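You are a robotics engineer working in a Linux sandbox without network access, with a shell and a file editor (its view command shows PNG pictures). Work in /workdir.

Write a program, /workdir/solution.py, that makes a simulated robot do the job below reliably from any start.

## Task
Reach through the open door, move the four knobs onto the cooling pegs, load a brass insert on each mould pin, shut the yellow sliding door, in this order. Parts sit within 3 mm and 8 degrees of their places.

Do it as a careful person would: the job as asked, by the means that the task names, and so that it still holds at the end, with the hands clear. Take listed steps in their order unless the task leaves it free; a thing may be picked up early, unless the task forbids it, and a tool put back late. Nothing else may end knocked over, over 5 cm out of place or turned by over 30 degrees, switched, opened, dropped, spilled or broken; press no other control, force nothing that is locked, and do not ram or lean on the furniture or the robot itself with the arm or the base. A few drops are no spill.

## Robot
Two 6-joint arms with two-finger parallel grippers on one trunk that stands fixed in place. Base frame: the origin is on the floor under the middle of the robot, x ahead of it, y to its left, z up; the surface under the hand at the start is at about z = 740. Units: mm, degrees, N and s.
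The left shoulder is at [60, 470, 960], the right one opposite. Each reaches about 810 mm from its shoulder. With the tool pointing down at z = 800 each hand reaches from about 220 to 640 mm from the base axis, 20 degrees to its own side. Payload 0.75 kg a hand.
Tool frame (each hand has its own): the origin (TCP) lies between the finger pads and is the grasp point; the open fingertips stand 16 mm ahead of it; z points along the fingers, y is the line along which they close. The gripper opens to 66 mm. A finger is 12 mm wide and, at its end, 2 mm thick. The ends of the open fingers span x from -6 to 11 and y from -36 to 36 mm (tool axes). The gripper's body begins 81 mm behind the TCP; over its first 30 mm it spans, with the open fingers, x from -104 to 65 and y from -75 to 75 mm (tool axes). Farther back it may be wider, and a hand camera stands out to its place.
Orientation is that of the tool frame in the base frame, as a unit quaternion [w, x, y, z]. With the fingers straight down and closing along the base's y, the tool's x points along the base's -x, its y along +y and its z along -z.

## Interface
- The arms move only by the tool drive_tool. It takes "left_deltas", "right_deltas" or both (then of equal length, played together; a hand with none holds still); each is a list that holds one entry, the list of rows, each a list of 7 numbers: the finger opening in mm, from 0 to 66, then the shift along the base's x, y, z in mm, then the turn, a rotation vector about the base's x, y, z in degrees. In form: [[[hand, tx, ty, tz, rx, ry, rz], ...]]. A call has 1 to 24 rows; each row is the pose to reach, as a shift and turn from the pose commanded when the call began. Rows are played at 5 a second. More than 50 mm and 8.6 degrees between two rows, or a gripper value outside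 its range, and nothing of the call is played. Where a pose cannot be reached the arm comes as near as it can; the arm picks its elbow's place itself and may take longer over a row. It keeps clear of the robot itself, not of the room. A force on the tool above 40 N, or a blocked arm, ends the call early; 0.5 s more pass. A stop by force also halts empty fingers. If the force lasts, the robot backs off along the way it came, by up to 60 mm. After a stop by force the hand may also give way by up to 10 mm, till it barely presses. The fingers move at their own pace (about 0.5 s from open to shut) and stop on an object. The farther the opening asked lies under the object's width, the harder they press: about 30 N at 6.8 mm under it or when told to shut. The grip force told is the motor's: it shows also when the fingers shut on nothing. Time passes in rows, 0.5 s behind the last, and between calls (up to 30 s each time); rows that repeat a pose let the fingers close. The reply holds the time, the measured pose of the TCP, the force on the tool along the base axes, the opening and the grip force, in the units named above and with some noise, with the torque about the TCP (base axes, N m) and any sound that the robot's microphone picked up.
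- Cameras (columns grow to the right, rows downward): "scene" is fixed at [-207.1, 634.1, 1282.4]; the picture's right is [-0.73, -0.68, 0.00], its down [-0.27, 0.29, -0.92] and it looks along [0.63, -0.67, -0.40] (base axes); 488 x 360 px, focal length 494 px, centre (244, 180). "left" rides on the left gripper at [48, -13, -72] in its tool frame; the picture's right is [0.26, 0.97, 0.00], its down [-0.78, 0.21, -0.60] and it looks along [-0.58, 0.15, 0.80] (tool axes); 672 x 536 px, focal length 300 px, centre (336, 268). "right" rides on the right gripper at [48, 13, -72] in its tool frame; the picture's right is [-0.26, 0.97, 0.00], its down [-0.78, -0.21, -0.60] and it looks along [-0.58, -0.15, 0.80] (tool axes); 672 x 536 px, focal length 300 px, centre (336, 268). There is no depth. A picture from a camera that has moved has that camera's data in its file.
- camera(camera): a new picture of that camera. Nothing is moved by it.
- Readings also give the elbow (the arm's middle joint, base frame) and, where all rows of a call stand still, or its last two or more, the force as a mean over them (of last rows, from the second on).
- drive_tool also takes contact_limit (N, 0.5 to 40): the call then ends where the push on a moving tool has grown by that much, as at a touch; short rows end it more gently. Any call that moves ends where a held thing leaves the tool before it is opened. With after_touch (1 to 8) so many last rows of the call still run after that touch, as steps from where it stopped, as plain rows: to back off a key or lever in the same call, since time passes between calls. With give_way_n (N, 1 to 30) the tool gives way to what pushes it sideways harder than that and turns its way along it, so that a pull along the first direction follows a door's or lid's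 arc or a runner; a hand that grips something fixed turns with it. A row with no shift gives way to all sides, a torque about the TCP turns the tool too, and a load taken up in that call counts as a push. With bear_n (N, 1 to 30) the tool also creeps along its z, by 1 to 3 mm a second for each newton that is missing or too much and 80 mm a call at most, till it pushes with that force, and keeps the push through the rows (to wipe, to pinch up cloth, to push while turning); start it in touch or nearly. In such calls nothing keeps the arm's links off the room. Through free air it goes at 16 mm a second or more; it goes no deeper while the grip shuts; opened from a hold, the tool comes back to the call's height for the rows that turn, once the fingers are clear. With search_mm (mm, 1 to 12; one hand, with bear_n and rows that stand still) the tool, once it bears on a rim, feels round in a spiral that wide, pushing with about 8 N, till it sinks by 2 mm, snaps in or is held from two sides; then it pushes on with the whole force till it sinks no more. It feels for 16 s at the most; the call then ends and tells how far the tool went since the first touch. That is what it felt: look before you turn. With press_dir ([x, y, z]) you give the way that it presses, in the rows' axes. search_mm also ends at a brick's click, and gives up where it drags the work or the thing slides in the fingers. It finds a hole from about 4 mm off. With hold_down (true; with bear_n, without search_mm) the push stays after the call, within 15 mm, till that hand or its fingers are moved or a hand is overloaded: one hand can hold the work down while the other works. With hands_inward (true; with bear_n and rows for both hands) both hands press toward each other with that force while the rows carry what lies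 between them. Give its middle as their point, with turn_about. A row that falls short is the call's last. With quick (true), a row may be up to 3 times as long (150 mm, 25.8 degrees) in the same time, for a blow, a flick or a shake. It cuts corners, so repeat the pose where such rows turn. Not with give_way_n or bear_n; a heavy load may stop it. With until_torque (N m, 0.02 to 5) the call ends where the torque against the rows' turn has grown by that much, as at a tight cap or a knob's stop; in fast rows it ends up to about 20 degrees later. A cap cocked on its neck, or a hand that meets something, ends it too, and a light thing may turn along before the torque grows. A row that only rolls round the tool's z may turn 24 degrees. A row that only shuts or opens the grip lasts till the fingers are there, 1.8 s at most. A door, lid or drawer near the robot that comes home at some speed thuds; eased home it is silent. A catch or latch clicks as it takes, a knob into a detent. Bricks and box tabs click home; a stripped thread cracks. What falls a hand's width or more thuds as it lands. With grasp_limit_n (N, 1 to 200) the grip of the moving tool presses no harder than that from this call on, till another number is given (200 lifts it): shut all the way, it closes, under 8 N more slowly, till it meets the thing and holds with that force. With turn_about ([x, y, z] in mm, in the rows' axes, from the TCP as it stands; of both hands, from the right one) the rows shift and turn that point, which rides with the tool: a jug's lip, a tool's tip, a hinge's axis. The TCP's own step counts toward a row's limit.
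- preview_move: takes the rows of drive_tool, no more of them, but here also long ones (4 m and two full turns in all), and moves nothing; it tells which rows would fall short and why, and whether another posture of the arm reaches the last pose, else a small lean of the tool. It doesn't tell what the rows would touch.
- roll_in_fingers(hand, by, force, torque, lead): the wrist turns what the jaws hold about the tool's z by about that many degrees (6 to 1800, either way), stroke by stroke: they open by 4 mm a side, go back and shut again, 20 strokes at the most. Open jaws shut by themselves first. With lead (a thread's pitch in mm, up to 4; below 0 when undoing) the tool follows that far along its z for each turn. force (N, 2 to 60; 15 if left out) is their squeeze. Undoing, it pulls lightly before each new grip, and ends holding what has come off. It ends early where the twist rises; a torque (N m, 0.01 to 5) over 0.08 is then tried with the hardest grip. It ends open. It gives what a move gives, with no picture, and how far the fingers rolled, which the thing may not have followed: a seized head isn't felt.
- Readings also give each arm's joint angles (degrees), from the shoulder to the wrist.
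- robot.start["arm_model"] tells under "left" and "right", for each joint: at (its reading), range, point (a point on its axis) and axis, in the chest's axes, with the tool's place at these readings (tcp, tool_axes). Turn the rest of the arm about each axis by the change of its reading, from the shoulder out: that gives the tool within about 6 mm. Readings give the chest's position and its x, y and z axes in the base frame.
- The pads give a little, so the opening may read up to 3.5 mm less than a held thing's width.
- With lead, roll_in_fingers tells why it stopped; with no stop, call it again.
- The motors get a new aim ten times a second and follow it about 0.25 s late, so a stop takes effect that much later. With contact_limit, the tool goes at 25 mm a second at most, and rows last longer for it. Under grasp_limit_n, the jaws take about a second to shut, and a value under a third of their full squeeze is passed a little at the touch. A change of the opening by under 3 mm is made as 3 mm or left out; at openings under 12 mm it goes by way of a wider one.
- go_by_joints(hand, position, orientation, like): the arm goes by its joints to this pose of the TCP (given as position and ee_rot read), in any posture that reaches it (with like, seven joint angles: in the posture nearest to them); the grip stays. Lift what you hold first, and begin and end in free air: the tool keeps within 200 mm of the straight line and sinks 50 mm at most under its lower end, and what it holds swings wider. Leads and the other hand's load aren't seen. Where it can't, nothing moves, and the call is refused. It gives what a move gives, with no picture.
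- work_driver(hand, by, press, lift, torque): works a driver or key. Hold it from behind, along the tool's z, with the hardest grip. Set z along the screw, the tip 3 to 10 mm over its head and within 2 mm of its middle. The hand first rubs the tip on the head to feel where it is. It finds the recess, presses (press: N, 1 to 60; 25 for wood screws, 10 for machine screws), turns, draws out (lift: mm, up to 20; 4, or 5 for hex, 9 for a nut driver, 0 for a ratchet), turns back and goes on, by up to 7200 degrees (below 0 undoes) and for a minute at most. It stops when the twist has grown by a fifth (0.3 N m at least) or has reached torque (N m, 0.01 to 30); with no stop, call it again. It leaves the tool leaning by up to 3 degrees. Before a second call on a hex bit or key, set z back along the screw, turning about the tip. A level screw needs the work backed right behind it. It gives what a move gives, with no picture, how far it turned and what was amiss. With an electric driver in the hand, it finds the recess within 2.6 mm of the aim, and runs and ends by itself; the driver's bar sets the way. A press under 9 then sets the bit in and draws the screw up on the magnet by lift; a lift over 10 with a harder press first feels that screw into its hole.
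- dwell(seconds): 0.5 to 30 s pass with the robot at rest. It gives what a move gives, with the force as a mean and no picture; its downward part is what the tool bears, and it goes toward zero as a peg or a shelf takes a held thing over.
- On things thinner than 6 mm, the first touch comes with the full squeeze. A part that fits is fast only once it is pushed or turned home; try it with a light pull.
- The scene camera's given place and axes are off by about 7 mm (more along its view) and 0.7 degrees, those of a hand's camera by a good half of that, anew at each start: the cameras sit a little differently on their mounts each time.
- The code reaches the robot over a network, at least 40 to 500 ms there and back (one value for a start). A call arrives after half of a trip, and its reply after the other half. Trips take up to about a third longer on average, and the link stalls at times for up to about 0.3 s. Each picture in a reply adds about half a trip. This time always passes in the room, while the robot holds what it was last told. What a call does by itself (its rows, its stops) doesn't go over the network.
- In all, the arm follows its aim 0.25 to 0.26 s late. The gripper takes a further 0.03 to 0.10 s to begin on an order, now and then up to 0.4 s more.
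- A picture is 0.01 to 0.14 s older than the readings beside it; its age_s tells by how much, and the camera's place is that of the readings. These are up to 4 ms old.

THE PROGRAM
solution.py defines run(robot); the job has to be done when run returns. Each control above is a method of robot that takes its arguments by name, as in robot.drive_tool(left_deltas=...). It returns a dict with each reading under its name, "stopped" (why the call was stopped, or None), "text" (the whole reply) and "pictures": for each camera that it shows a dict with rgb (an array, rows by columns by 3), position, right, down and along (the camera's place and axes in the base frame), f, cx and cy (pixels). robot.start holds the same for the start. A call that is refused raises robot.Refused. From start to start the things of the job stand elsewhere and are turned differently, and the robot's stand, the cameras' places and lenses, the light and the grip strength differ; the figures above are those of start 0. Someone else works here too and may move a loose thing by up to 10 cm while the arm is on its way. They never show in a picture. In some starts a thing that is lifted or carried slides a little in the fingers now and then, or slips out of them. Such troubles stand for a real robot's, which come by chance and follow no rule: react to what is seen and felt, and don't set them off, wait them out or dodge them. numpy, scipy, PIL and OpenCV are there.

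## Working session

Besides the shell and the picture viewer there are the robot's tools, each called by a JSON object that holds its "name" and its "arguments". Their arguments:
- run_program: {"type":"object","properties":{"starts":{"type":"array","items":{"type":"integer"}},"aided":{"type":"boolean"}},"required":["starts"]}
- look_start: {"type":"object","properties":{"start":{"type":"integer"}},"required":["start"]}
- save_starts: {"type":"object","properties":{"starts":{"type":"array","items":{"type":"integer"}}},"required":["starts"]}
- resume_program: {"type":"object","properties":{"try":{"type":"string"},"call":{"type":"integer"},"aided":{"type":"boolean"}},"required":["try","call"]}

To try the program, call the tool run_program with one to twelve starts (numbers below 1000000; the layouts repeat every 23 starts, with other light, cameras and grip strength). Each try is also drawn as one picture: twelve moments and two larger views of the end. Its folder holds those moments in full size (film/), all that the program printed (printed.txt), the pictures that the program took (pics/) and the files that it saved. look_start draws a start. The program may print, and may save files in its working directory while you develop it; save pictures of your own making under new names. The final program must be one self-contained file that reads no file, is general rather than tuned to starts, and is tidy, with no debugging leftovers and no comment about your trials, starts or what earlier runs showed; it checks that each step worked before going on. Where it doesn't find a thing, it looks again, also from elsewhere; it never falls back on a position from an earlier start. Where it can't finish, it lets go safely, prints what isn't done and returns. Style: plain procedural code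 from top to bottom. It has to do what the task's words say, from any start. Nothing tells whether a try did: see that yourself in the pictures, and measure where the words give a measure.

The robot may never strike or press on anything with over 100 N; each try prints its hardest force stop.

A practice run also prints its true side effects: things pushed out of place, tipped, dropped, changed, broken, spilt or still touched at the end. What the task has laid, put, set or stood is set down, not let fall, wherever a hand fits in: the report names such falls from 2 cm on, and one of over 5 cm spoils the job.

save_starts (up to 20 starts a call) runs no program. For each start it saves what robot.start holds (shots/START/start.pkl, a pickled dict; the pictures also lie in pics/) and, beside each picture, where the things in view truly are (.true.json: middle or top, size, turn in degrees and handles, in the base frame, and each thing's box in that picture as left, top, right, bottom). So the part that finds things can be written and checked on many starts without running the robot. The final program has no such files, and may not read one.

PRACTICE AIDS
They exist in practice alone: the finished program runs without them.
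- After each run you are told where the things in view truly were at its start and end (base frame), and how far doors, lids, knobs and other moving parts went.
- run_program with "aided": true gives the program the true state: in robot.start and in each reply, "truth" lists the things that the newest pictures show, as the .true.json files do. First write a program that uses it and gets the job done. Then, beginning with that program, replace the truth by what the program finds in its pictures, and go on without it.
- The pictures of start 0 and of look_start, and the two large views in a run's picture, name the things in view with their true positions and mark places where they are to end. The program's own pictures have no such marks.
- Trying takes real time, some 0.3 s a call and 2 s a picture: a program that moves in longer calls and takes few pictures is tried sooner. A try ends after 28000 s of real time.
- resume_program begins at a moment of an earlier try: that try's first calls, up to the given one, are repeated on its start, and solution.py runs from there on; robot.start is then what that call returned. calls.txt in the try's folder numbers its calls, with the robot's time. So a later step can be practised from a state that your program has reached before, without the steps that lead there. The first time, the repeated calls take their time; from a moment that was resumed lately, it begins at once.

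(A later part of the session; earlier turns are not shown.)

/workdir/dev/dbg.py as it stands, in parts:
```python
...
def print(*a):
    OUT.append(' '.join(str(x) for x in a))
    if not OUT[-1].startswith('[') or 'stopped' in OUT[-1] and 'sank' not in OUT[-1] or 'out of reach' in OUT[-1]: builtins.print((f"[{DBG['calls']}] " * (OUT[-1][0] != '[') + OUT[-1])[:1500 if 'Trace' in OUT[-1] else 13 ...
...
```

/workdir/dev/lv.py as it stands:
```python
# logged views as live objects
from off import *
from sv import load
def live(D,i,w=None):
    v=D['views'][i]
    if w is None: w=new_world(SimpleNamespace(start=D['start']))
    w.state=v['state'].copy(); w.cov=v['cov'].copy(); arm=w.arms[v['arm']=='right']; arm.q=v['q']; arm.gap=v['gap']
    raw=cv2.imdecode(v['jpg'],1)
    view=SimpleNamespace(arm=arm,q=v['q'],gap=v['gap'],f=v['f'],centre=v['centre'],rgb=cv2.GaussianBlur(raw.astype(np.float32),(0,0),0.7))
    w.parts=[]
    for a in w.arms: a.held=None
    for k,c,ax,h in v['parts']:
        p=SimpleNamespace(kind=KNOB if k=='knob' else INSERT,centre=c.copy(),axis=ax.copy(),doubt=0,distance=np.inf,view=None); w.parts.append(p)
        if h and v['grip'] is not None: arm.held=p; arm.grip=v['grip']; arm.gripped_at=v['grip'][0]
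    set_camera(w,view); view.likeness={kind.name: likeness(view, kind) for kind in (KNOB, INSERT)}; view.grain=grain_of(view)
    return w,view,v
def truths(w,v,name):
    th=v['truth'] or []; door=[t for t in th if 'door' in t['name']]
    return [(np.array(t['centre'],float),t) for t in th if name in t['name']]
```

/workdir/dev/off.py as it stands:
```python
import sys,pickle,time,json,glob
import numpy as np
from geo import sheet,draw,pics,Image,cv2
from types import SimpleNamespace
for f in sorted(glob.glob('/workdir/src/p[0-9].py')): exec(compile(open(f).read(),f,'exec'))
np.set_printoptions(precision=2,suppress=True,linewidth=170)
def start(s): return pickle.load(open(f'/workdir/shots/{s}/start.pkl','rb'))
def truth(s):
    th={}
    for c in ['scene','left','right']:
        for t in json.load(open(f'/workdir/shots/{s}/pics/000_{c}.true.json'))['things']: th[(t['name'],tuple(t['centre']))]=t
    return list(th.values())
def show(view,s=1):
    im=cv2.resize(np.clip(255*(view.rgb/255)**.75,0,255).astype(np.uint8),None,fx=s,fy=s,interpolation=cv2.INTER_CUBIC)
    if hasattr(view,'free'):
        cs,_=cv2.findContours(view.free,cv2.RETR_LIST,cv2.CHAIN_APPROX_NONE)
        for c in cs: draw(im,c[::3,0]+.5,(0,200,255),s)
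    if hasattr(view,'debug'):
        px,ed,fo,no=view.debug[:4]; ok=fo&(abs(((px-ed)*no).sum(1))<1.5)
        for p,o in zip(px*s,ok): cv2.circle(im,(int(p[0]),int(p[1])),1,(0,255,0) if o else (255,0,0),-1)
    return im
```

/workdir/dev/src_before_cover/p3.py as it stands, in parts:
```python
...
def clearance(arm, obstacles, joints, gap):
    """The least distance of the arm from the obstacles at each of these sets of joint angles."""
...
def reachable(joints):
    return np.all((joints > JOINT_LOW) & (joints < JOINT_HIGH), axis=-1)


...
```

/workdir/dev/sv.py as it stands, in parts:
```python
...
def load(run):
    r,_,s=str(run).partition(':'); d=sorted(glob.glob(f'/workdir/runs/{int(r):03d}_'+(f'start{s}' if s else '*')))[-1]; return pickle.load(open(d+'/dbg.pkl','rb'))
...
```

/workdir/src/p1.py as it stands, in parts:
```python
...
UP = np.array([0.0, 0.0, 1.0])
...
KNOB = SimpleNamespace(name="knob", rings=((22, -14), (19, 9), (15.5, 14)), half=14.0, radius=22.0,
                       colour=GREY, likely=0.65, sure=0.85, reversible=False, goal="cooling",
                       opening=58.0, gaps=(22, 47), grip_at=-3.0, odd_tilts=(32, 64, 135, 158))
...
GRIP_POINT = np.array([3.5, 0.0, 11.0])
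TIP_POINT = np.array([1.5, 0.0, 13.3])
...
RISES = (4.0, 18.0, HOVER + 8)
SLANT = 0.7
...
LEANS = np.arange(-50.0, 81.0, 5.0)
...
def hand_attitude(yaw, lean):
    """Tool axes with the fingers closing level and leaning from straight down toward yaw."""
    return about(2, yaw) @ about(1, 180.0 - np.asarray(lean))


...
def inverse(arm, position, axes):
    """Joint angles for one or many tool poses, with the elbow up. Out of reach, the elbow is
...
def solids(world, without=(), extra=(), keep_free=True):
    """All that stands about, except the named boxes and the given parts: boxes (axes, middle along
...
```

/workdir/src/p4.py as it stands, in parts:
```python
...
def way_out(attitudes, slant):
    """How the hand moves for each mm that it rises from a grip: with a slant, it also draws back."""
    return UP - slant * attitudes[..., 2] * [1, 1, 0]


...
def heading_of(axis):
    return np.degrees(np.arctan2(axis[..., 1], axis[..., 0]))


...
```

{"name": "run_program", "arguments": {"starts": [143,144,145,146,147,148,149,150,151,152,153,154], "aided": true}}

```text
start 143: the program ran to its end; ended at 2319 s after 1021 calls; force stops 0; side effects: none; picture: runs/036_start143/film.png
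truly, at the start (base frame, mm): fluted knob middle [483.0, -66.0, 849.0], turned -90.0 degrees; brass insert middle [310.0, 208.0, 749.0], turned -126.0 degrees; fluted knob middle [483.0, -153.0, 849.0], turned -90.0 degrees; brass insert middle [325.0, -71.0, 749.0], turned 147.0 degrees; fluted knob middle [549.0, -85.0, 849.0], turned -101.0 degrees; brass insert middle [363.0, -13.0, 747.0], turned -90.0 degrees; fluted knob middle [567.0, -153.0, 849.0], turned -90.0 degrees; yellow sliding door middle [444.0, 273.0, 1003.0], slid to 395.0 (shut 0.0, open 395.0)
truly, at the end (base frame, mm): fluted knob middle [332.0, -195.0, 766.0], turned 73.0 degrees; fluted knob middle [333.0, -405.0, 766.0], turned 138.0 degrees; brass insert middle [567.0, -153.0, 844.0], turned 100.0 degrees; fluted knob middle [332.0, -334.0, 766.0], turned 159.0 degrees; brass insert middle [483.0, -67.0, 844.0], turned -130.0 degrees; fluted knob middle [332.0, -265.0, 766.0], turned -139.0 degrees; brass insert middle [483.0, -153.0, 844.0], turned 39.0 degrees; yellow sliding door middle [444.0, 269.0, 1003.0], slid to 390.1 (shut 0.0, open 395.0); leaflet middle [577.0, -575.0, 873.0], turned -89.0 degrees
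truly, parts that move: yellow sliding door slides from 0 (shut) to 395 (open) mm: 395 at the start, 26.7 to 395 on the way, 390.1 at the end
[65] Setback: not all inserts were found.
[79] practice drop in row 2 of 7
[80] Setback: the knob slipped out of the fingers.
[137] Setback: not all inserts were found.
[191] practice drop in row 1 of 8
[192] Setback: the knob slipped out of the fingers.
[246] Setback: not all inserts were found.
[479] practice drop in row 4 of 13
[480] Setback: the insert slipped out of the fingers.
[547] Setback: not all inserts were found.
[647] Setback: the insert does not show where it was.
[690] Setback: not all inserts were found.
[822] Setback: not all inserts were found.
[941] Setback: not all inserts were found.
[1018] Setback: not all inserts were found.
[1020] Giving up: not all inserts are on their pins.
[1021] Not done: the inserts are not all on the mould pins; the door is not shut.
[1021] real 1374 cpu 228

start 144: the program ran to its end; ended at 856 s after 460 calls; force stops 0; side effects: none; picture: runs/036_start144/film.png
truly, at the start (base frame, mm): fluted knob middle [458.0, 14.0, 849.0], turned -97.0 degrees; brass insert middle [355.0, 304.0, 749.0], turned 125.0 degrees; fluted knob middle [433.0, -54.0, 849.0], turned -90.0 degrees; brass insert middle [327.0, 183.0, 749.0], turned 99.0 degrees; fluted knob middle [517.0, 33.0, 849.0], turned -90.0 degrees; brass insert middle [348.0, 149.0, 749.0], turned 170.0 degrees; fluted knob middle [517.0, -54.0, 849.0], turned -90.0 degrees; brass insert middle [346.0, 59.0, 749.0], turned -19.0 degrees; yellow sliding door middle [394.0, 373.0, 1003.0], slid to 394.3 (shut 0.0, open 395.0); leaflet middle [477.0, -488.0, 873.0], turned -101.0 degrees
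truly, at the end (base frame, mm): fluted knob middle [282.0, -235.0, 766.0], turned 175.0 degrees; brass insert middle [517.0, 34.0, 844.0], turned 45.0 degrees; fluted knob middle [282.0, -165.0, 766.0], turned -90.0 degrees; brass insert middle [517.0, -53.0, 844.0], turned -129.0 degrees; fluted knob middle [282.0, -95.0, 766.0], turned -92.0 degrees; fluted knob middle [282.0, -305.0, 766.0], turned -148.0 degrees; yellow sliding door middle [394.0, -22.0, 1003.0], slid to -0.0 (shut 0.0, open 395.0); leaflet middle [477.0, -488.0, 873.0], turned -101.0 degrees
truly, parts that move: yellow sliding door slides from 0 (shut) to 395 (open) mm: 394.3 at the start, -0 to 394.3 on the way, -0 at the end
[26] practice drop in row 2 of 7
[27] Setback: the knob slipped out of the fingers.
[128] practice drop in row 3 of 8
[129] Setback: the knob slipped out of the fingers.
[297] practice drop in row 2 of 10
[298] Setback: the insert slipped out of the fingers.
[312] Setback: the insert does not show where it was.
[365] Setback: the fingers do not get round the part.
[460] Done.
[460] real 652 cpu 92

start 145: the program ran to its end; ended at 1770 s after 823 calls; force stops 0; side effects: none; picture: runs/036_start145/film.png
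truly, at the start (base frame, mm): fluted knob middle [451.0, -43.0, 849.0], turned -88.0 degrees; brass insert middle [324.0, 37.0, 749.0], turned 90.0 degrees; fluted knob middle [433.0, -104.0, 849.0], turned -90.0 degrees; fluted knob middle [517.0, -17.0, 849.0], turned -90.0 degrees; brass insert middle [392.0, 111.0, 763.0], turned -8.0 degrees; fluted knob middle [517.0, -104.0, 849.0], turned -90.0 degrees; brass insert middle [340.0, -134.0, 749.0], turned 50.0 degrees; yellow sliding door middle [394.0, 323.0, 1003.0], slid to 395.0 (shut 0.0, open 395.0); leaflet middle [485.0, -544.0, 873.0], turned -92.0 degrees
truly, at the end (base frame, mm): fluted knob middle [282.0, -145.0, 766.0], turned -149.0 degrees; brass insert middle [517.0, -104.0, 844.0], turned 109.0 degrees; fluted knob middle [282.0, -215.0, 766.0], turned 166.0 degrees; brass insert middle [517.0, -17.0, 844.0], turned 90.0 degrees; fluted knob middle [282.0, -285.0, 766.0], turned 171.0 degrees; fluted knob middle [282.0, -355.0, 766.0], turned -4.0 degrees; yellow sliding door middle [394.0, -72.0, 1003.0], slid to -0.0 (shut 0.0, open 395.0); leaflet middle [485.0, -544.0, 873.0], turned -92.0 degrees
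truly, parts that move: yellow sliding door slides from 0 (shut) to 395 (open) mm: 395 at the start, -0 to 395 on the way, -0 at the end
[58] Setback: not all inserts were found.
[110] practice drop in row 8 of 16
[111] Setback: the knob slipped out of the fingers.
[182] Setback: not all inserts were found.
[198] practice drop in row 5 of 12
[199] Setback: the knob slipped out of the fingers.
[221]    right hand out of reach: row 13 (row 13: the arm is stretched; short by 13.0 mm and 7.0 degrees)
[221] Setback: the right arm was stopped: it does not reach.
[264] Setback: no knob can be reached.
[345] Setback: not all inserts were found.
[414] Setback: the knob lies otherwise than it seemed.
[531] practice drop in row 2 of 8
[532] Setback: the insert slipped out of the fingers.
[615] Setback: not all inserts were found.
[823] Done.
[823] real 1169 cpu 219

start 146: the program ran to its end; ended at 685 s after 403 calls; force stops 0; side effects: none; picture: runs/036_start146/film.png
truly, at the start (base frame, mm): fluted knob middle [452.0, 8.0, 849.0], turned -89.0 degrees; brass insert middle [316.0, 250.0, 749.0], turned -131.0 degrees; fluted knob middle [433.0, -54.0, 849.0], turned -90.0 degrees; brass insert middle [359.0, 152.0, 749.0], turned 37.0 degrees; fluted knob middle [517.0, 33.0, 849.0], turned -90.0 degrees; brass insert middle [335.0, 55.0, 749.0], turned 81.0 degrees; fluted knob middle [517.0, -54.0, 849.0], turned -90.0 degrees; brass insert middle [355.0, 91.0, 749.0], turned 82.0 degrees; yellow sliding door middle [394.0, 373.0, 1003.0], slid to 395.0 (shut 0.0, open 395.0)
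truly, at the end (base frame, mm): fluted knob middle [282.0, -95.0, 766.0], turned -100.0 degrees; fluted knob middle [282.0, -235.0, 766.0], turned 152.0 degrees; brass insert middle [517.0, -54.0, 844.0], turned -32.0 degrees; fluted knob middle [282.0, -165.0, 766.0], turned -141.0 degrees; fluted knob middle [282.0, -305.0, 766.0], turned 94.0 degrees; yellow sliding door middle [394.0, -22.0, 1003.0], slid to -0.0 (shut 0.0, open 395.0); leaflet middle [434.0, -506.0, 873.0], turned -97.0 degrees
truly, parts that move: yellow sliding door slides from 0 (shut) to 395 (open) mm: 395 at the start, -0 to 395 on the way, -0 at the end
[19] practice drop in row 1 of 7
[20] Setback: the knob slipped out of the fingers.
[83] Setback: the knob has turned in the fingers.
[87] practice drop in row 1 of 10
[88] Setback: the knob slipped out of the fingers.
[136] Setback: the knob lies otherwise than it seemed.
[176] Setback: no knob can be reached.
[403] Done.
[403] real 559 cpu 76

start 147: the program ran to its end; ended at 970 s after 539 calls; force stops 0; side effects: none; picture: runs/036_start147/film.png
truly, at the start (base frame, mm): fluted knob middle [455.0, 20.0, 849.0], turned -94.0 degrees; brass insert middle [338.0, -73.0, 749.0], turned 47.0 degrees; fluted knob middle [433.0, -54.0, 849.0], turned -90.0 degrees; brass insert middle [261.0, 317.0, 749.0], turned -81.0 degrees; fluted knob middle [517.0, 33.0, 849.0], turned -90.0 degrees; brass insert middle [375.0, -23.0, 749.0], turned -56.0 degrees; fluted knob middle [517.0, -54.0, 849.0], turned -90.0 degrees; brass insert middle [394.0, -120.0, 763.0], turned -116.0 degrees; yellow sliding door middle [394.0, 373.0, 1003.0], slid to 395.0 (shut 0.0, open 395.0)
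truly, at the end (base frame, mm): fluted knob middle [282.0, -95.0, 766.0], turned -143.0 degrees; fluted knob middle [282.0, -305.0, 766.0], turned -31.0 degrees; brass insert middle [517.0, 34.0, 844.0], turned 50.0 degrees; fluted knob middle [282.0, -165.0, 766.0], turned -140.0 degrees; brass insert middle [517.0, -54.0, 844.0], turned -124.0 degrees; fluted knob middle [282.0, -235.0, 766.0], turned -158.0 degrees; yellow sliding door middle [394.0, -22.0, 1003.0], slid to -0.0 (shut 0.0, open 395.0); leaflet middle [559.0, -486.0, 873.0], turned -77.0 degrees
truly, parts that move: yellow sliding door slides from 0 (shut) to 395 (open) mm: 395 at the start, -0 to 395 on the way, -0 at the end
[56] practice drop in row 1 of 11
[57] Setback: the knob slipped out of the fingers.
[147] Setback: no knob can be reached.
[386] practice drop in row 3 of 15
[387] Setback: the insert slipped out of the fingers.
[539] Done.
[539] real 796 cpu 127

start 148: the program ran to its end; ended at 1847 s after 806 calls; force stops 0; side effects: none; picture: runs/036_start148/film.png
truly, at the start (base frame, mm): fluted knob middle [433.0, -17.0, 849.0], turned -90.0 degrees; fluted knob middle [433.0, -104.0, 849.0], turned -90.0 degrees; fluted knob middle [517.0, -17.0, 849.0], turned -90.0 degrees; brass insert middle [341.0, -119.0, 749.0], turned -131.0 degrees; fluted knob middle [495.0, -78.0, 849.0], turned -97.0 degrees; brass insert middle [281.0, -63.0, 749.0], turned -117.0 degrees; yellow sliding door middle [394.0, 323.0, 1003.0], slid to 395.0 (shut 0.0, open 395.0)
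truly, at the end (base frame, mm): fluted knob middle [282.0, -145.0, 766.0], turned -8.0 degrees; fluted knob middle [282.0, -285.0, 766.0], turned 59.0 degrees; brass insert middle [517.0, -17.0, 844.0], turned 55.0 degrees; fluted knob middle [282.0, -355.0, 766.0], turned -155.0 degrees; fluted knob middle [282.0, -215.0, 766.0], turned -168.0 degrees; yellow sliding door middle [394.0, -72.0, 1003.0], slid to -0.0 (shut 0.0, open 395.0); leaflet middle [541.0, -524.0, 873.0], turned -76.0 degrees
truly, parts that move: yellow sliding door slides from 0 (shut) to 395 (open) mm: 395 at the start, -0 to 395 on the way, -0 at the end
[65] Setback: not all inserts were found.
[78] practice drop in row 2 of 7
[79] Setback: the knob slipped out of the fingers.
[137] Setback: not all inserts were found.
[228] practice drop in row 2 of 8
[229] Setback: the knob slipped out of the fingers.
[291] Setback: not all inserts were found.
[368] practice drop in row 3 of 8
[369] Setback: the insert slipped out of the fingers.
[426] Setback: not all inserts were found.
[518] Setback: not all inserts were found.
[603] Setback: the picture does not match the machine.
[680] Setback: the insert does not show where it was.
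[806] Done.
[806] real 1086 cpu 175

start 149: the program ran to its end; ended at 1147 s after 630 calls; force stops 0; side effects: none; picture: runs/036_start149/film.png
truly, at the start (base frame, mm): fluted knob middle [433.0, 133.0, 849.0], turned -90.0 degrees; brass insert middle [340.0, 396.0, 749.0], turned 155.0 degrees; fluted knob middle [449.0, 67.0, 849.0], turned -84.0 degrees; brass insert middle [324.0, 37.0, 749.0], turned -91.0 degrees; fluted knob middle [517.0, 133.0, 849.0], turned -90.0 degrees; brass insert middle [366.0, 243.0, 749.0], turned 150.0 degrees; fluted knob middle [517.0, 46.0, 849.0], turned -90.0 degrees; brass insert middle [261.0, 417.0, 749.0], turned -17.0 degrees; yellow sliding door middle [394.0, 473.0, 1003.0], slid to 395.0 (shut 0.0, open 395.0); leaflet middle [540.0, -381.0, 873.0], turned -83.0 degrees
truly, at the end (base frame, mm): fluted knob middle [282.0, -65.0, 766.0], turned 168.0 degrees; brass insert middle [433.0, 46.0, 844.0], turned -55.0 degrees; fluted knob middle [282.0, 5.0, 766.0], turned -79.0 degrees; brass insert middle [433.0, 134.0, 844.0], turned -131.0 degrees; fluted knob middle [282.0, -205.0, 766.0], turned -124.0 degrees; brass insert middle [517.0, 47.0, 844.0], turned 98.0 degrees; fluted knob middle [282.0, -135.0, 766.0], turned -113.0 degrees; brass insert middle [517.0, 134.0, 844.0], turned 92.0 degrees; yellow sliding door middle [394.0, 78.0, 1003.0], slid to -0.0 (shut 0.0, open 395.0); leaflet middle [540.0, -381.0, 873.0], turned -83.0 degrees; sample cap middle [335.0, -690.0, 753.0], turned -90.0 degrees
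truly, parts that move: yellow sliding door slides from 0 (shut) to 395 (open) mm: 395 at the start, -0 to 395 on the way, -0 at the end
[29] practice drop in row 3 of 9
[30] Setback: the knob slipped out of the fingers.
[47] practice drop in row 2 of 10
[48] Setback: the knob slipped out of the fingers.
[210] Setback: the knob has turned in the fingers.
[232] Setback: the knob has turned in the fingers.
[507] practice drop in row 2 of 9
[508] Setback: the insert slipped out of the fingers.
[630] Done.
[630] real 795 cpu 108

start 150: the program ran to its end; ended at 857 s after 464 calls; force stops 0; side effects: none; picture: runs/036_start150/film.png
truly, at the start (base frame, mm): fluted knob middle [433.0, 33.0, 849.0], turned -90.0 degrees; brass insert middle [350.0, 40.0, 749.0], turned -42.0 degrees; fluted knob middle [433.0, -54.0, 849.0], turned -90.0 degrees; brass insert middle [352.0, 160.0, 747.0], turned 90.0 degrees; fluted knob middle [493.0, 13.0, 849.0], turned -86.0 degrees; brass insert middle [287.0, -34.0, 749.0], turned -139.0 degrees; fluted knob middle [517.0, -54.0, 849.0], turned -90.0 degrees; brass insert middle [322.0, 100.0, 749.0], turned -77.0 degrees; yellow sliding door middle [394.0, 373.0, 1003.0], slid to 395.0 (shut 0.0, open 395.0); leaflet middle [488.0, -478.0, 873.0], turned -88.0 degrees
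truly, at the end (base frame, mm): fluted knob middle [282.0, -95.0, 766.0], turned -108.0 degrees; brass insert middle [517.0, -54.0, 844.0], turned -41.0 degrees; fluted knob middle [282.0, -165.0, 766.0], turned 167.0 degrees; brass insert middle [433.0, 34.0, 844.0], turned -169.0 degrees; fluted knob middle [282.0, -305.0, 766.0], turned 171.0 degrees; brass insert middle [433.0, -54.0, 844.0], turned 180.0 degrees; fluted knob middle [282.0, -235.0, 766.0], turned 171.0 degrees; brass insert middle [517.0, 34.0, 844.0], turned -90.0 degrees; yellow sliding door middle [394.0, -22.0, 1003.0], slid to -0.0 (shut 0.0, open 395.0); leaflet middle [488.0, -478.0, 873.0], turned -88.0 degrees
truly, parts that move: yellow sliding door slides from 0 (shut) to 395 (open) mm: 395 at the start, -0 to 395 on the way, -0 at the end
[92] practice drop in row 1 of 7
[93] Setback: the knob slipped out of the fingers.
[113] practice drop in row 3 of 11
[114] Setback: the knob slipped out of the fingers.
[126] Setback: no knob can be reached.
[346] practice drop in row 9 of 19
[347] Setback: the insert slipped out of the fingers.
[464] Done.
[464] real 686 cpu 99

start 151: the program ran to its end; ended at 1881 s after 588 calls; force stops 0; side effects: ip knob is still touched; picture: runs/036_start151/film.png
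truly, at the start (base frame, mm): fluted knob middle [433.0, 33.0, 849.0], turned -90.0 degrees; brass insert middle [351.0, 301.0, 749.0], turned 162.0 degrees; fluted knob middle [459.0, -35.0, 849.0], turned -89.0 degrees; brass insert middle [277.0, 24.0, 749.0], turned -177.0 degrees; fluted knob middle [517.0, 33.0, 849.0], turned -90.0 degrees; brass insert middle [280.0, 304.0, 749.0], turned 149.0 degrees; fluted knob middle [517.0, -54.0, 849.0], turned -90.0 degrees; brass insert middle [321.0, 117.0, 749.0], turned 16.0 degrees; yellow sliding door middle [394.0, 373.0, 1003.0], slid to 395.0 (shut 0.0, open 395.0)
truly, at the end (base frame, mm): fluted knob middle [282.0, -95.0, 766.0], turned -110.0 degrees; brass insert middle [351.0, 301.0, 749.0], turned 162.0 degrees; fluted knob middle [282.0, -305.0, 766.0], turned -169.0 degrees; brass insert middle [277.0, 24.0, 749.0], turned -177.0 degrees; fluted knob middle [282.0, -235.0, 766.0], turned 141.0 degrees; brass insert middle [280.0, 304.0, 749.0], turned 149.0 degrees; fluted knob middle [191.0, -222.0, 759.0], turned 35.0 degrees; brass insert middle [321.0, 117.0, 749.0], turned 16.0 degrees; yellow sliding door middle [394.0, 372.0, 1003.0], slid to 393.2 (shut 0.0, open 395.0); leaflet middle [396.0, -501.0, 873.0], turned -103.0 degrees
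truly, parts that move: yellow sliding door slides from 0 (shut) to 395 (open) mm: 395 at the start, 29.1 to 395 on the way, 393.2 at the end
[91] practice drop in row 5 of 12
[92] Setback: the knob slipped out of the fingers.
[116] practice drop in row 9 of 21
[117] Setback: the knob slipped out of the fingers.
[204] Setback: the knob has turned in the fingers.
[228] Setback: no knob can be reached.
[286] Setback: no knob can be reached.
[289] Setback: no knob can be reached.
[302] Setback: no knob can be reached.
[367] Setback: not all knobs were found.
[444] Setback: not all knobs were found.
[522] Setback: no knob can be reached.
[525] Setback: no knob can be reached.
[584] Setback: not all knobs were found.
[585] Giving up: not all knobs are on their pins.
[588] Not done: the knobs are not all on the cooling pegs; the inserts are not all on the mould pins; the door is not shut.
[588] real 1690 cpu 618

start 152: the program ran to its end; ended at 1035 s after 593 calls; force stops 0; side effects: none; picture: runs/036_start152/film.png
truly, at the start (base frame, mm): fluted knob middle [433.0, 83.0, 849.0], turned -90.0 degrees; brass insert middle [361.0, 145.0, 749.0], turned -174.0 degrees; fluted knob middle [433.0, -4.0, 849.0], turned -90.0 degrees; brass insert middle [368.0, 347.0, 749.0], turned -179.0 degrees; fluted knob middle [493.0, 74.0, 849.0], turned -96.0 degrees; brass insert middle [272.0, 79.0, 749.0], turned -38.0 degrees; fluted knob middle [517.0, -4.0, 849.0], turned -90.0 degrees; brass insert middle [331.0, 24.0, 749.0], turned 134.0 degrees; yellow sliding door middle [394.0, 423.0, 1003.0], slid to 395.0 (shut 0.0, open 395.0); leaflet middle [510.0, -425.0, 873.0], turned -87.0 degrees
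truly, at the end (base frame, mm): fluted knob middle [282.0, -185.0, 766.0], turned -4.0 degrees; brass insert middle [517.0, 84.0, 844.0], turned 125.0 degrees; fluted knob middle [282.0, -255.0, 766.0], turned -39.0 degrees; brass insert middle [517.0, -3.0, 844.0], turned 140.0 degrees; fluted knob middle [282.0, -45.0, 766.0], turned -158.0 degrees; brass insert middle [433.0, -4.0, 844.0], turned -64.0 degrees; fluted knob middle [282.0, -115.0, 766.0], turned -89.0 degrees; yellow sliding door middle [394.0, 28.0, 1003.0], slid to -0.0 (shut 0.0, open 395.0); leaflet middle [510.0, -425.0, 873.0], turned -87.0 degrees; sample cap middle [335.0, -740.0, 753.0], turned -90.0 degrees
truly, parts that move: yellow sliding door slides from 0 (shut) to 395 (open) mm: 395 at the start, -0 to 395 on the way, -0 at the end
[24] practice drop in row 3 of 11
[25] Setback: the knob slipped out of the fingers.
[78] practice drop in row 1 of 9
[79] Setback: the knob slipped out of the fingers.
[593] Done.
[593] real 779 cpu 112

start 153: the program ran to its end; ended at 1070 s after 556 calls; force stops 0; side effects: none; picture: runs/036_start153/film.png
truly, at the start (base frame, mm): fluted knob middle [455.0, 9.0, 849.0], turned -86.0 degrees; brass insert middle [325.0, 82.0, 749.0], turned 23.0 degrees; fluted knob middle [433.0, -54.0, 849.0], turned -90.0 degrees; brass insert middle [396.0, 2.0, 763.0], turned 56.0 degrees; fluted knob middle [517.0, 33.0, 849.0], turned -90.0 degrees; brass insert middle [320.0, 296.0, 749.0], turned -127.0 degrees; fluted knob middle [517.0, -54.0, 849.0], turned -90.0 degrees; brass insert middle [349.0, -78.0, 749.0], turned 84.0 degrees; yellow sliding door middle [394.0, 373.0, 1003.0], slid to 395.0 (shut 0.0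, open 395.0); leaflet middle [493.0, -462.0, 873.0], turned -82.0 degrees
truly, at the end (base frame, mm): fluted knob middle [282.0, -305.0, 766.0], turned -94.0 degrees; fluted knob middle [282.0, -165.0, 766.0], turned -98.0 degrees; brass insert middle [517.0, -54.0, 844.0], turned 86.0 degrees; fluted knob middle [282.0, -95.0, 766.0], turned -119.0 degrees; brass insert middle [517.0, 34.0, 844.0], turned 173.0 degrees; fluted knob middle [282.0, -235.0, 766.0], turned 77.0 degrees; yellow sliding door middle [394.0, -22.0, 1003.0], slid to -0.0 (shut 0.0, open 395.0); leaflet middle [493.0, -462.0, 873.0], turned -82.0 degrees
truly, parts that move: yellow sliding door slides from 0 (shut) to 395 (open) mm: 395 at the start, -0 to 395 on the way, -0 at the end
[64] practice drop in row 1 of 8
[65] Setback: the knob slipped out of the fingers.
[135] practice drop in row 1 of 11
[136] Setback: the knob slipped out of the fingers.
[193] Setback: the knob has turned in the fingers.
[279] Setback: no knob can be reached.
[556] Done.
[556] real 769 cpu 106

start 154: the program ran to its end; ended at 2163 s after 576 calls; force stops 0; side effects: ip knob on the floor; picture: runs/036_start154/film.png
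truly, at the start (base frame, mm): fluted knob middle [456.0, -39.0, 849.0], turned -82.0 degrees; brass insert middle [264.0, -23.0, 749.0], turned -116.0 degrees; fluted knob middle [433.0, -104.0, 849.0], turned -90.0 degrees; brass insert middle [313.0, 257.0, 749.0], turned -23.0 degrees; fluted knob middle [517.0, -17.0, 849.0], turned -90.0 degrees; brass insert middle [367.0, 96.0, 749.0], turned 130.0 degrees; fluted knob middle [517.0, -104.0, 849.0], turned -90.0 degrees; brass insert middle [266.0, 260.0, 749.0], turned -12.0 degrees; yellow sliding door middle [394.0, 323.0, 1003.0], slid to 395.0 (shut 0.0, open 395.0)
truly, at the end (base frame, mm): fluted knob middle [282.0, -285.0, 766.0], turned 176.0 degrees; brass insert middle [264.0, -23.0, 749.0], turned -116.0 degrees; brass insert middle [313.0, 257.0, 749.0], turned -23.0 degrees; fluted knob middle [282.0, -215.0, 766.0], turned 32.0 degrees; brass insert middle [370.0, 102.0, 749.0], turned 116.0 degrees; fluted knob middle [282.0, -145.0, 766.0], turned 51.0 degrees; brass insert middle [266.0, 260.0, 749.0], turned -12.0 degrees; yellow sliding door middle [394.0, 321.0, 1003.0], slid to 392.7 (shut 0.0, open 395.0); leaflet middle [617.0, -517.0, 873.0], turned -93.0 degrees
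truly, parts that move: yellow sliding door slides from 0 (shut) to 395 (open) mm: 395 at the start, 29.5 to 395 on the way, 392.7 at the end
[21] practice drop in row 3 of 13
[22] Setback: the knob slipped out of the fingers.
[79] Setback: not all knobs were found.
[128] Setback: the knob does not show where it was.
[195] Setback: not all knobs were found.
[246] practice drop in row 4 of 14
[247] Setback: the knob slipped out of the fingers.
[307] Setback: not all knobs were found.
[367] Setback: not all knobs were found.
[482] Setback: not all knobs were found.
[574] Setback: not all knobs were found.
[575] Giving up: not all knobs are on their pins.
[576] Not done: the knobs are not all on the cooling pegs; the inserts are not all on the mould pins; the door is not shut.
[576] real 1872 cpu 812
```

```bash
cd /workdir/dev && cat > t85.py <<'E'
# history of off-place things in the truth
import sys
from sv import *
D=load(sys.argv[1]); name=sys.argv[2]; a,b=map(int,sys.argv[3:5]); seen=set()
for i,v in enumerate(D['views']):
    if not a<=v['call']<=b or v['grip'] is not None: continue
    for t in v['truth'] or []:
        k=(tuple(int(x) for x in np.round(np.array(t['centre'])/6)),round((t.get('tilt') or 0)/20))
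        if name in t['name'] and k not in seen: seen.add(k); print(i,v['call'],v['arm'],t['centre'],t.get('tilt'),t.get('yaw'))
E
python3 t85.py 36:143 insert 440 1100; grep "Setback\|job\|door \|look again\|practice" ../runs/036_start143/log.txt | cut -c1-130 | sed -n '/\[4[4-9][0-9]\]/,$p' | head -22; echo; python3 t85.py 36:151 knob 85 300;  grep "Setback\|job\|put\|door \|look again\|practice" ../runs/036_start151/log.txt | cut -c1-130 | sed -n 5,32p
```

```text
106 440 right [310.0, 208.0, 749.0] 0 -126.0
106 440 right [325.0, -71.0, 749.0] 0 147.0
106 440 right [363.0, -13.0, 747.0] 90 -90.0
111 462 right [567.0, -153.0, 844.0] 0 100.0
115 486 left [-114.0, 195.0, 53.0] 90 64.0
120 505 right [468.0, 113.0, 749.0] 0 25.0
141 596 right [483.0, -67.0, 844.0] 0 -130.0
174 737 left [323.0, -103.0, 749.0] 0 120.0
202 855 right [483.0, -153.0, 844.0] 0 39.0
[462] job 4.8 left insert [307.  210.8 749. ] [-0.  0.  1.] ('mould', (-42.2, 43.6, 835.0)) [ 0.1  0.6 -0.8]
practice drop in row 4 of 13
Setback: the insert slipped out of the fingers.
Setback: not all inserts were found.
[548] job 18.7 right insert [357.  -12.1 747.8] [ 1.  0. -0.] ('mould', (-42.2, 43.6, 835.0)) [-0.2 -0.  -1. ]
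[596] look again [478.6 -66.5 845.1]
[600] door right [ 0.9  0.3 -0.3] 363.2 393.2
[624] door seen True 27.4
[640] job 9.0 left insert [450.2 134.2 763. ] [0. 0. 1.] ('machine', (-205, 10.0, 740.0)) [-0.4 -0.6 -0.7]
[643] look again [450.3 134.1 763. ]
Setback: the insert does not show where it was.
Setback: not all inserts were found.
[691] job 31.4 left insert [465.7 113.8 748.9] [-0.  0.  1.] ('machine', (-205, 10.0, 740.0)) [-0.4 -0.6 -0.7]
[737] door right [ 0.9  0.3 -0.3] 362.2 27.8
[764] door seen True 392.6
Setback: not all inserts were found.
[823] job 1.0 right insert [ 320.2 -100.6  748.8] [-0.  0.  1.] ('mould', (-42.2, -43.6, 835.0)) [ 0.1  0.2 -1. ]
[855] door right [ 1.   0.2 -0.2] 361.7 391.7
[880] door seen True 26.4
Setback: not all inserts were found.
[942] door right [ 0.7  0.3 -0.6] 364.2 25.8
[965] door seen True 390.1

19 86 right [282.0, -95.0, 766.0] 0 -110.0
19 86 right [282.0, -305.0, 766.0] 0 -169.0
19 86 right [517.0, 33.0, 849.0] 0 -90.0
19 86 right [517.0, -54.0, 849.0] 0 -90.0
21 97 right [475.0, -64.0, 849.0] 0 -108.0
27 122 right [191.0, -224.0, 760.0] 103 46.0
38 156 left [191.0, -222.0, 759.0] 106 37.0
50 222 right [282.0, -235.0, 766.0] 0 141.0
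[77] job 2.7 right knob [517.3 -54.7 849. ] [-0.  0.  1.] ('cooling', (-193.0, -225.0, 752.0)) [ 0.3  0.3 -0.9]
[91] put ('cooling', (-193.0, -225.0, 752.0)) 0.0 [ 0.3 -0.3 -0.9]
practice drop in row 5 of 12
Setback: the knob slipped out of the fingers.
[102] job 2.0 right knob [475.1 -65.  849. ] [-0.  0.  1.] ('cooling', (-193.0, -225.0, 752.0)) [ 0.2  0.3 -0.9]
[116] put ('cooling', (-193.0, -225.0, 752.0)) 0.0 [ 0.3 -0.2 -0.9]
practice drop in row 9 of 21
Setback: the knob slipped out of the fingers.
[163] job 4.8 right knob [513.9  30.6 849.1] [-0. -0.  1.] ('cooling', (-193.0, -225.0, 752.0)) [ 0.4  0.4 -0.8]
[186] put ('cooling', (-193.0, -225.0, 752.0)) 0.0 [ 0.1 -0.6 -0.8]
Setback: the knob has turned in the fingers.
[205] put ('cooling', (-193.0, -225.0, 752.0)) 0.0 [-0.  -0.7 -0.7]
[222] look again [ 278.7 -238.1  770.6]
[226] look again [ 188.6 -221.8  760. ]
Setback: no knob can be reached.
[283] look again [ 188.5 -220.7  760. ]
Setback: no knob can be reached.
[287] look again [ 189.  -222.8  760. ]
Setback: no knob can be reached.
[300] look again [ 185.  -222.8  760. ]
Setback: no knob can be reached.
Setback: not all knobs were found.
[368] door left [ 0.8 -0.3 -0.5] 364.2 394.2
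[393] door seen True 28.1
Setback: not all knobs were found.
[445] door left [ 0.4 -0.5 -0.8] 361.8 28.2
[470] door seen True 392.8
[520] look again [ 185.9 -222.2  760. ]
```

```bash
cd /workdir/dev && cat > t86.py <<'E'
from lv import *
D=load('36:151'); w,view,v=live(D,51)
part=min([p for p in w.parts if p.kind is KNOB],key=lambda p:p.centre[0]); print(part.centre,part.axis,w.state[24:27])
obs=solids(w,[part])
for arm in w.arms:
  for pad,op,sl in ((GRIP_POINT,58,0),(GRIP_POINT,58,SLANT),(TIP_POINT,52,SLANT)):
    yaws=np.arange(-180,180,10.); A=hand_attitude(yaws[:,None],LEANS); P=part.centre+1.5*UP-A@pad
    J=np.array([inverse(arm,P+r*way_out(A,sl),A) for r in RISES]); ok=reachable(J).all(0); room=np.full(ok.shape,-99.)
    room[ok]=np.min([clearance(arm,obs,j[ok],op) for j in J],axis=0)
    print(arm.name,pad,sl,'heading',heading_of(part.axis).round(),[(int(y),int(LEANS[r.argmax()]),round(r.max())) for y,r in zip(yaws,room) if r.max()>-3])
E
python3 t86.py; python3 sv.py 36:151 51 27 -n >/dev/null
```

```text
[ 188.6 -221.8  760. ] [-0.9  0.4 -0.1] [472.8 -12.5  -0.3]
left [ 3.5  0.  11. ] 0 heading 154.0 []
left [ 3.5  0.  11. ] 0.7 heading 154.0 []
left [ 1.5  0.  13.3] 0.7 heading 154.0 []
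right [ 3.5  0.  11. ] 0 heading 154.0 [(0, -20, -2)]
right [ 3.5  0.  11. ] 0.7 heading 154.0 [(-180, 35, 2), (-170, 35, -1), (0, -20, -3), (10, -45, 2), (20, -50, -1), (170, 35, -1)]
right [ 1.5  0.  13.3] 0.7 heading 154.0 [(-180, 35, 5), (-170, 40, 1), (-160, 40, -2), (0, -20, -1), (10, -45, 1), (20, -50, -1), (160, 40, -2), (170, 40, 1)]
```

View /workdir/pics/sv.png

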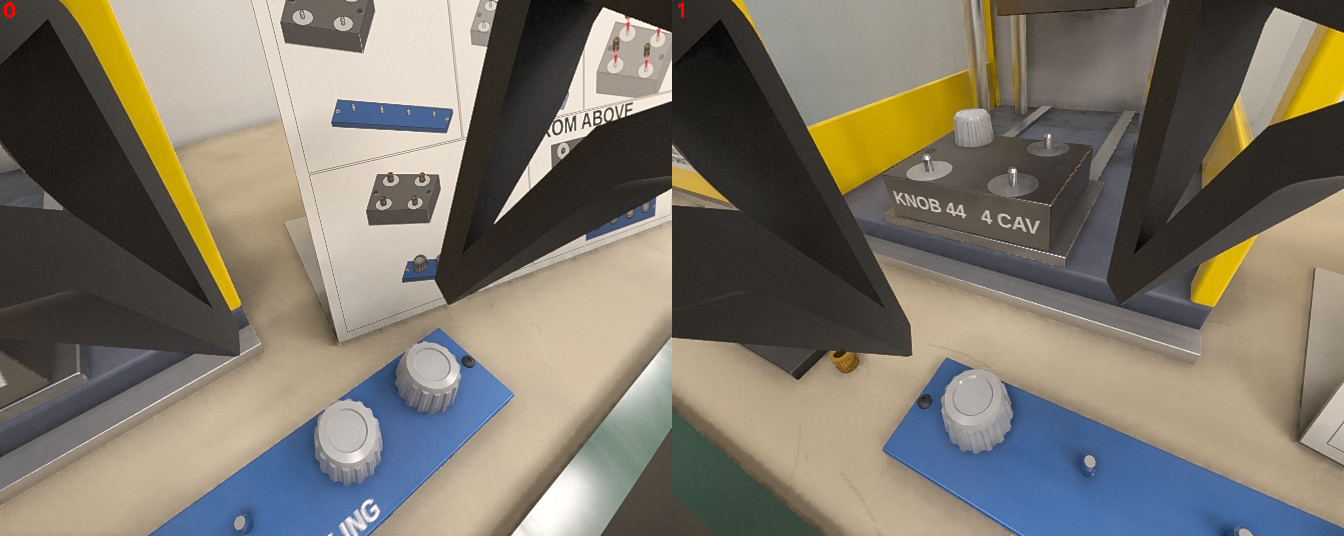

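```bash
cd /workdir/dev && for s in 145 146 147 150 153; do echo == $s; grep "Setback\|job\|put\|look again\|practice\|reach" ../runs/036_start$s/log.txt | cut -c1-135 | grep -B3 -A2 "can be reached"; done; python3 verify.py 036 | cut -c1-170
```

```text
== 145
[222] job 4.0 right knob [520.4 -19.2 849.1] [-0. -0.  1.] ('cooling', (-193.0, -225.0, 752.0)) [ 0.3  0.3 -0.9]
[238] put ('cooling', (-193.0, -225.0, 752.0)) 0.0 [ 0.2 -0.4 -0.9]
[257] look again [ 358.8 -317.8  760.1] [ 432.7 -510.7  760.6]
Setback: no knob can be reached.
Setback: not all inserts were found.
[346] job 2.2 right knob [ 475.7 -126.6  849. ] [ 0. -0.  1.] ('cooling', (-193.0, -295.0, 752.0)) [ 0.2  0.1 -1. ]
== 146
[137] job 1.9 right knob [424.9 -52.  849.1] [-0.  0.  1.] ('cooling', (-193.0, -225.0, 752.0)) [ 0.1  0.2 -1. ]
[153] put ('cooling', (-193.0, -225.0, 752.0)) 0.0 [ 0.1 -0.2 -1. ]
[172] look again [ 345.4 -245.   754. ]
Setback: no knob can be reached.
[177] job 3.5 right knob [ 344.9 -244.6  754. ] [0. 0. 1.] ('cooling', (-193.0, -295.0, 752.0)) [ 0.2 -0.1 -1. ]
[191] put ('cooling', (-193.0, -295.0, 752.0)) 0.0 [-0.1 -0.2 -1. ]
== 147
[103] job 3.7 left knob [516.9  35.3 849. ] [-0. -0.  1.] ('cooling', (-193.0, -155.0, 752.0)) [ 0.5 -0.2 -0.9]
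[121] put ('cooling', (-193.0, -155.0, 752.0)) 0.0 [ 0.2 -0.5 -0.9]
[147] look again [ 497.7 -449.4  761. ]
Setback: no knob can be reached.
[163] job 64.5 right knob [ 499.3 -178.4  793.7] [-0.  0. -1.] None [ 0.1 -0.4 -0.9]
[179] put ('machine', (-130.0, 50, 740.0)) 97.4 [ 0.7  0.4 -0.5]
== 150
practice drop in row 3 of 11
Setback: the knob slipped out of the fingers.
[123] look again [ 364.5 -240.7  754. ]
Setback: no knob can be reached.
[127] job 4.2 right knob [ 363.6 -240.7  754. ] [ 0. -0.  1.] ('cooling', (-193.0, -295.0, 752.0)) [ 0.2 -0.1 -1. ]
[140] put ('cooling', (-193.0, -295.0, 752.0)) 0.0 [-0.2 -0.1 -1. ]
== 153
[242] job 1.3 right knob [274.9 -11.4 754.2] [0. 0. 1.] ('cooling', (-193.0, -225.0, 752.0)) [ 0.1  0.2 -1. ]
[257] put ('cooling', (-193.0, -225.0, 752.0)) 0.0 [ 0.1 -0.1 -1. ]
[275] look again [ 342.6 -246.5  760. ]
Setback: no knob can be reached.
[280] job 31.7 right knob [ 342.5 -247.   760. ] [-0.7  0.7 -0.1] None [ 0.3 -0.2 -0.9]
[293] put ('machine', (-170, 10.0, 740.0)) 97.4 [ 0.3  0.2 -0.9]
036_start143  insert NONE 1.0/0 0.3/0 1.0/0 knob 0.4/0 0.4/0 1.4/0 1.1/0 F [(23, 419), (21, 615), (19, 871), (15, 613)] leant 0 thud 2
036_start144  insert NONE NONE 0.8/178 0.2/0 knob 0.4/0 0.4/0 0.4/0 0.4/0 F [(33, 376), (28, 448), (25, 364), (24, 375)] leant 0 thud 1
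036_start145  insert 0.3/0 0.2/0 0.3/0 0.2/0 knob 0.4/0 0.4/0 0.4/0 0.4/0 F [(25, 814), (22, 815), (21, 813), (21, 811)] leant 0 thud 1
036_start146  insert 0.8/0 0.2/0 0.8/0 0.2/0 knob 0.4/0 0.4/0 0.4/0 0.4/0 F [(23, 391), (22, 392), (18, 390), (13, 386)] leant 0 thud 0
036_start147  insert 0.8/0 0.2/0 0.8/0 0.2/0 knob 0.4/0 0.4/0 0.4/0 0.4/0 F [(20, 527), (19, 293), (18, 98), (16, 133)] leant 0 thud 0
036_start148  insert 0.3/0 0.2/0 0.3/0 0.2/0 knob 0.4/0 0.4/0 0.4/0 0.4/0 F [(17, 573), (16, 773), (16, 171), (15, 775)] leant 0 thud 1
036_start149  insert 0.8/0 1.0/0 0.8/0 0.2/0 knob 0.4/0 0.4/0 0.4/0 0.4/0 F [(20, 79), (19, 407), (19, 114), (18, 618)] leant 0 thud 1
036_start150  insert 0.8/0 0.2/0 0.8/180 0.2/0 knob 0.4/0 0.4/0 0.4/0 0.4/0 F [(23, 452), (21, 221), (19, 453), (19, 451)] leant 0 thud 1
036_start151  insert NONE NONE NONE NONE knob 0.4/0 NONE 0.4/0 0.4/0 F [(22, 461), (19, 463), (17, 462), (16, 201)] leant 0 thud 1
036_start152  insert 0.8/0 1.0/0 0.8/0 0.2/0 knob 0.4/0 0.4/0 0.4/0 0.4/0 F [(30, 583), (26, 584), (24, 223), (23, 582)] leant 0 thud 2
036_start153  insert 0.8/0 0.2/0 0.8/0 1.0/0 knob 0.4/0 0.4/0 0.4/0 0.4/0 F [(18, 337), (18, 270), (18, 99), (17, 40)] leant 0 thud 2
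036_start154  insert NONE NONE NONE NONE knob 0.4/0 0.4/0 0.4/0 NONE F [(18, 115), (16, 111), (14, 499), (13, 418)] leant 0 thud 2
```

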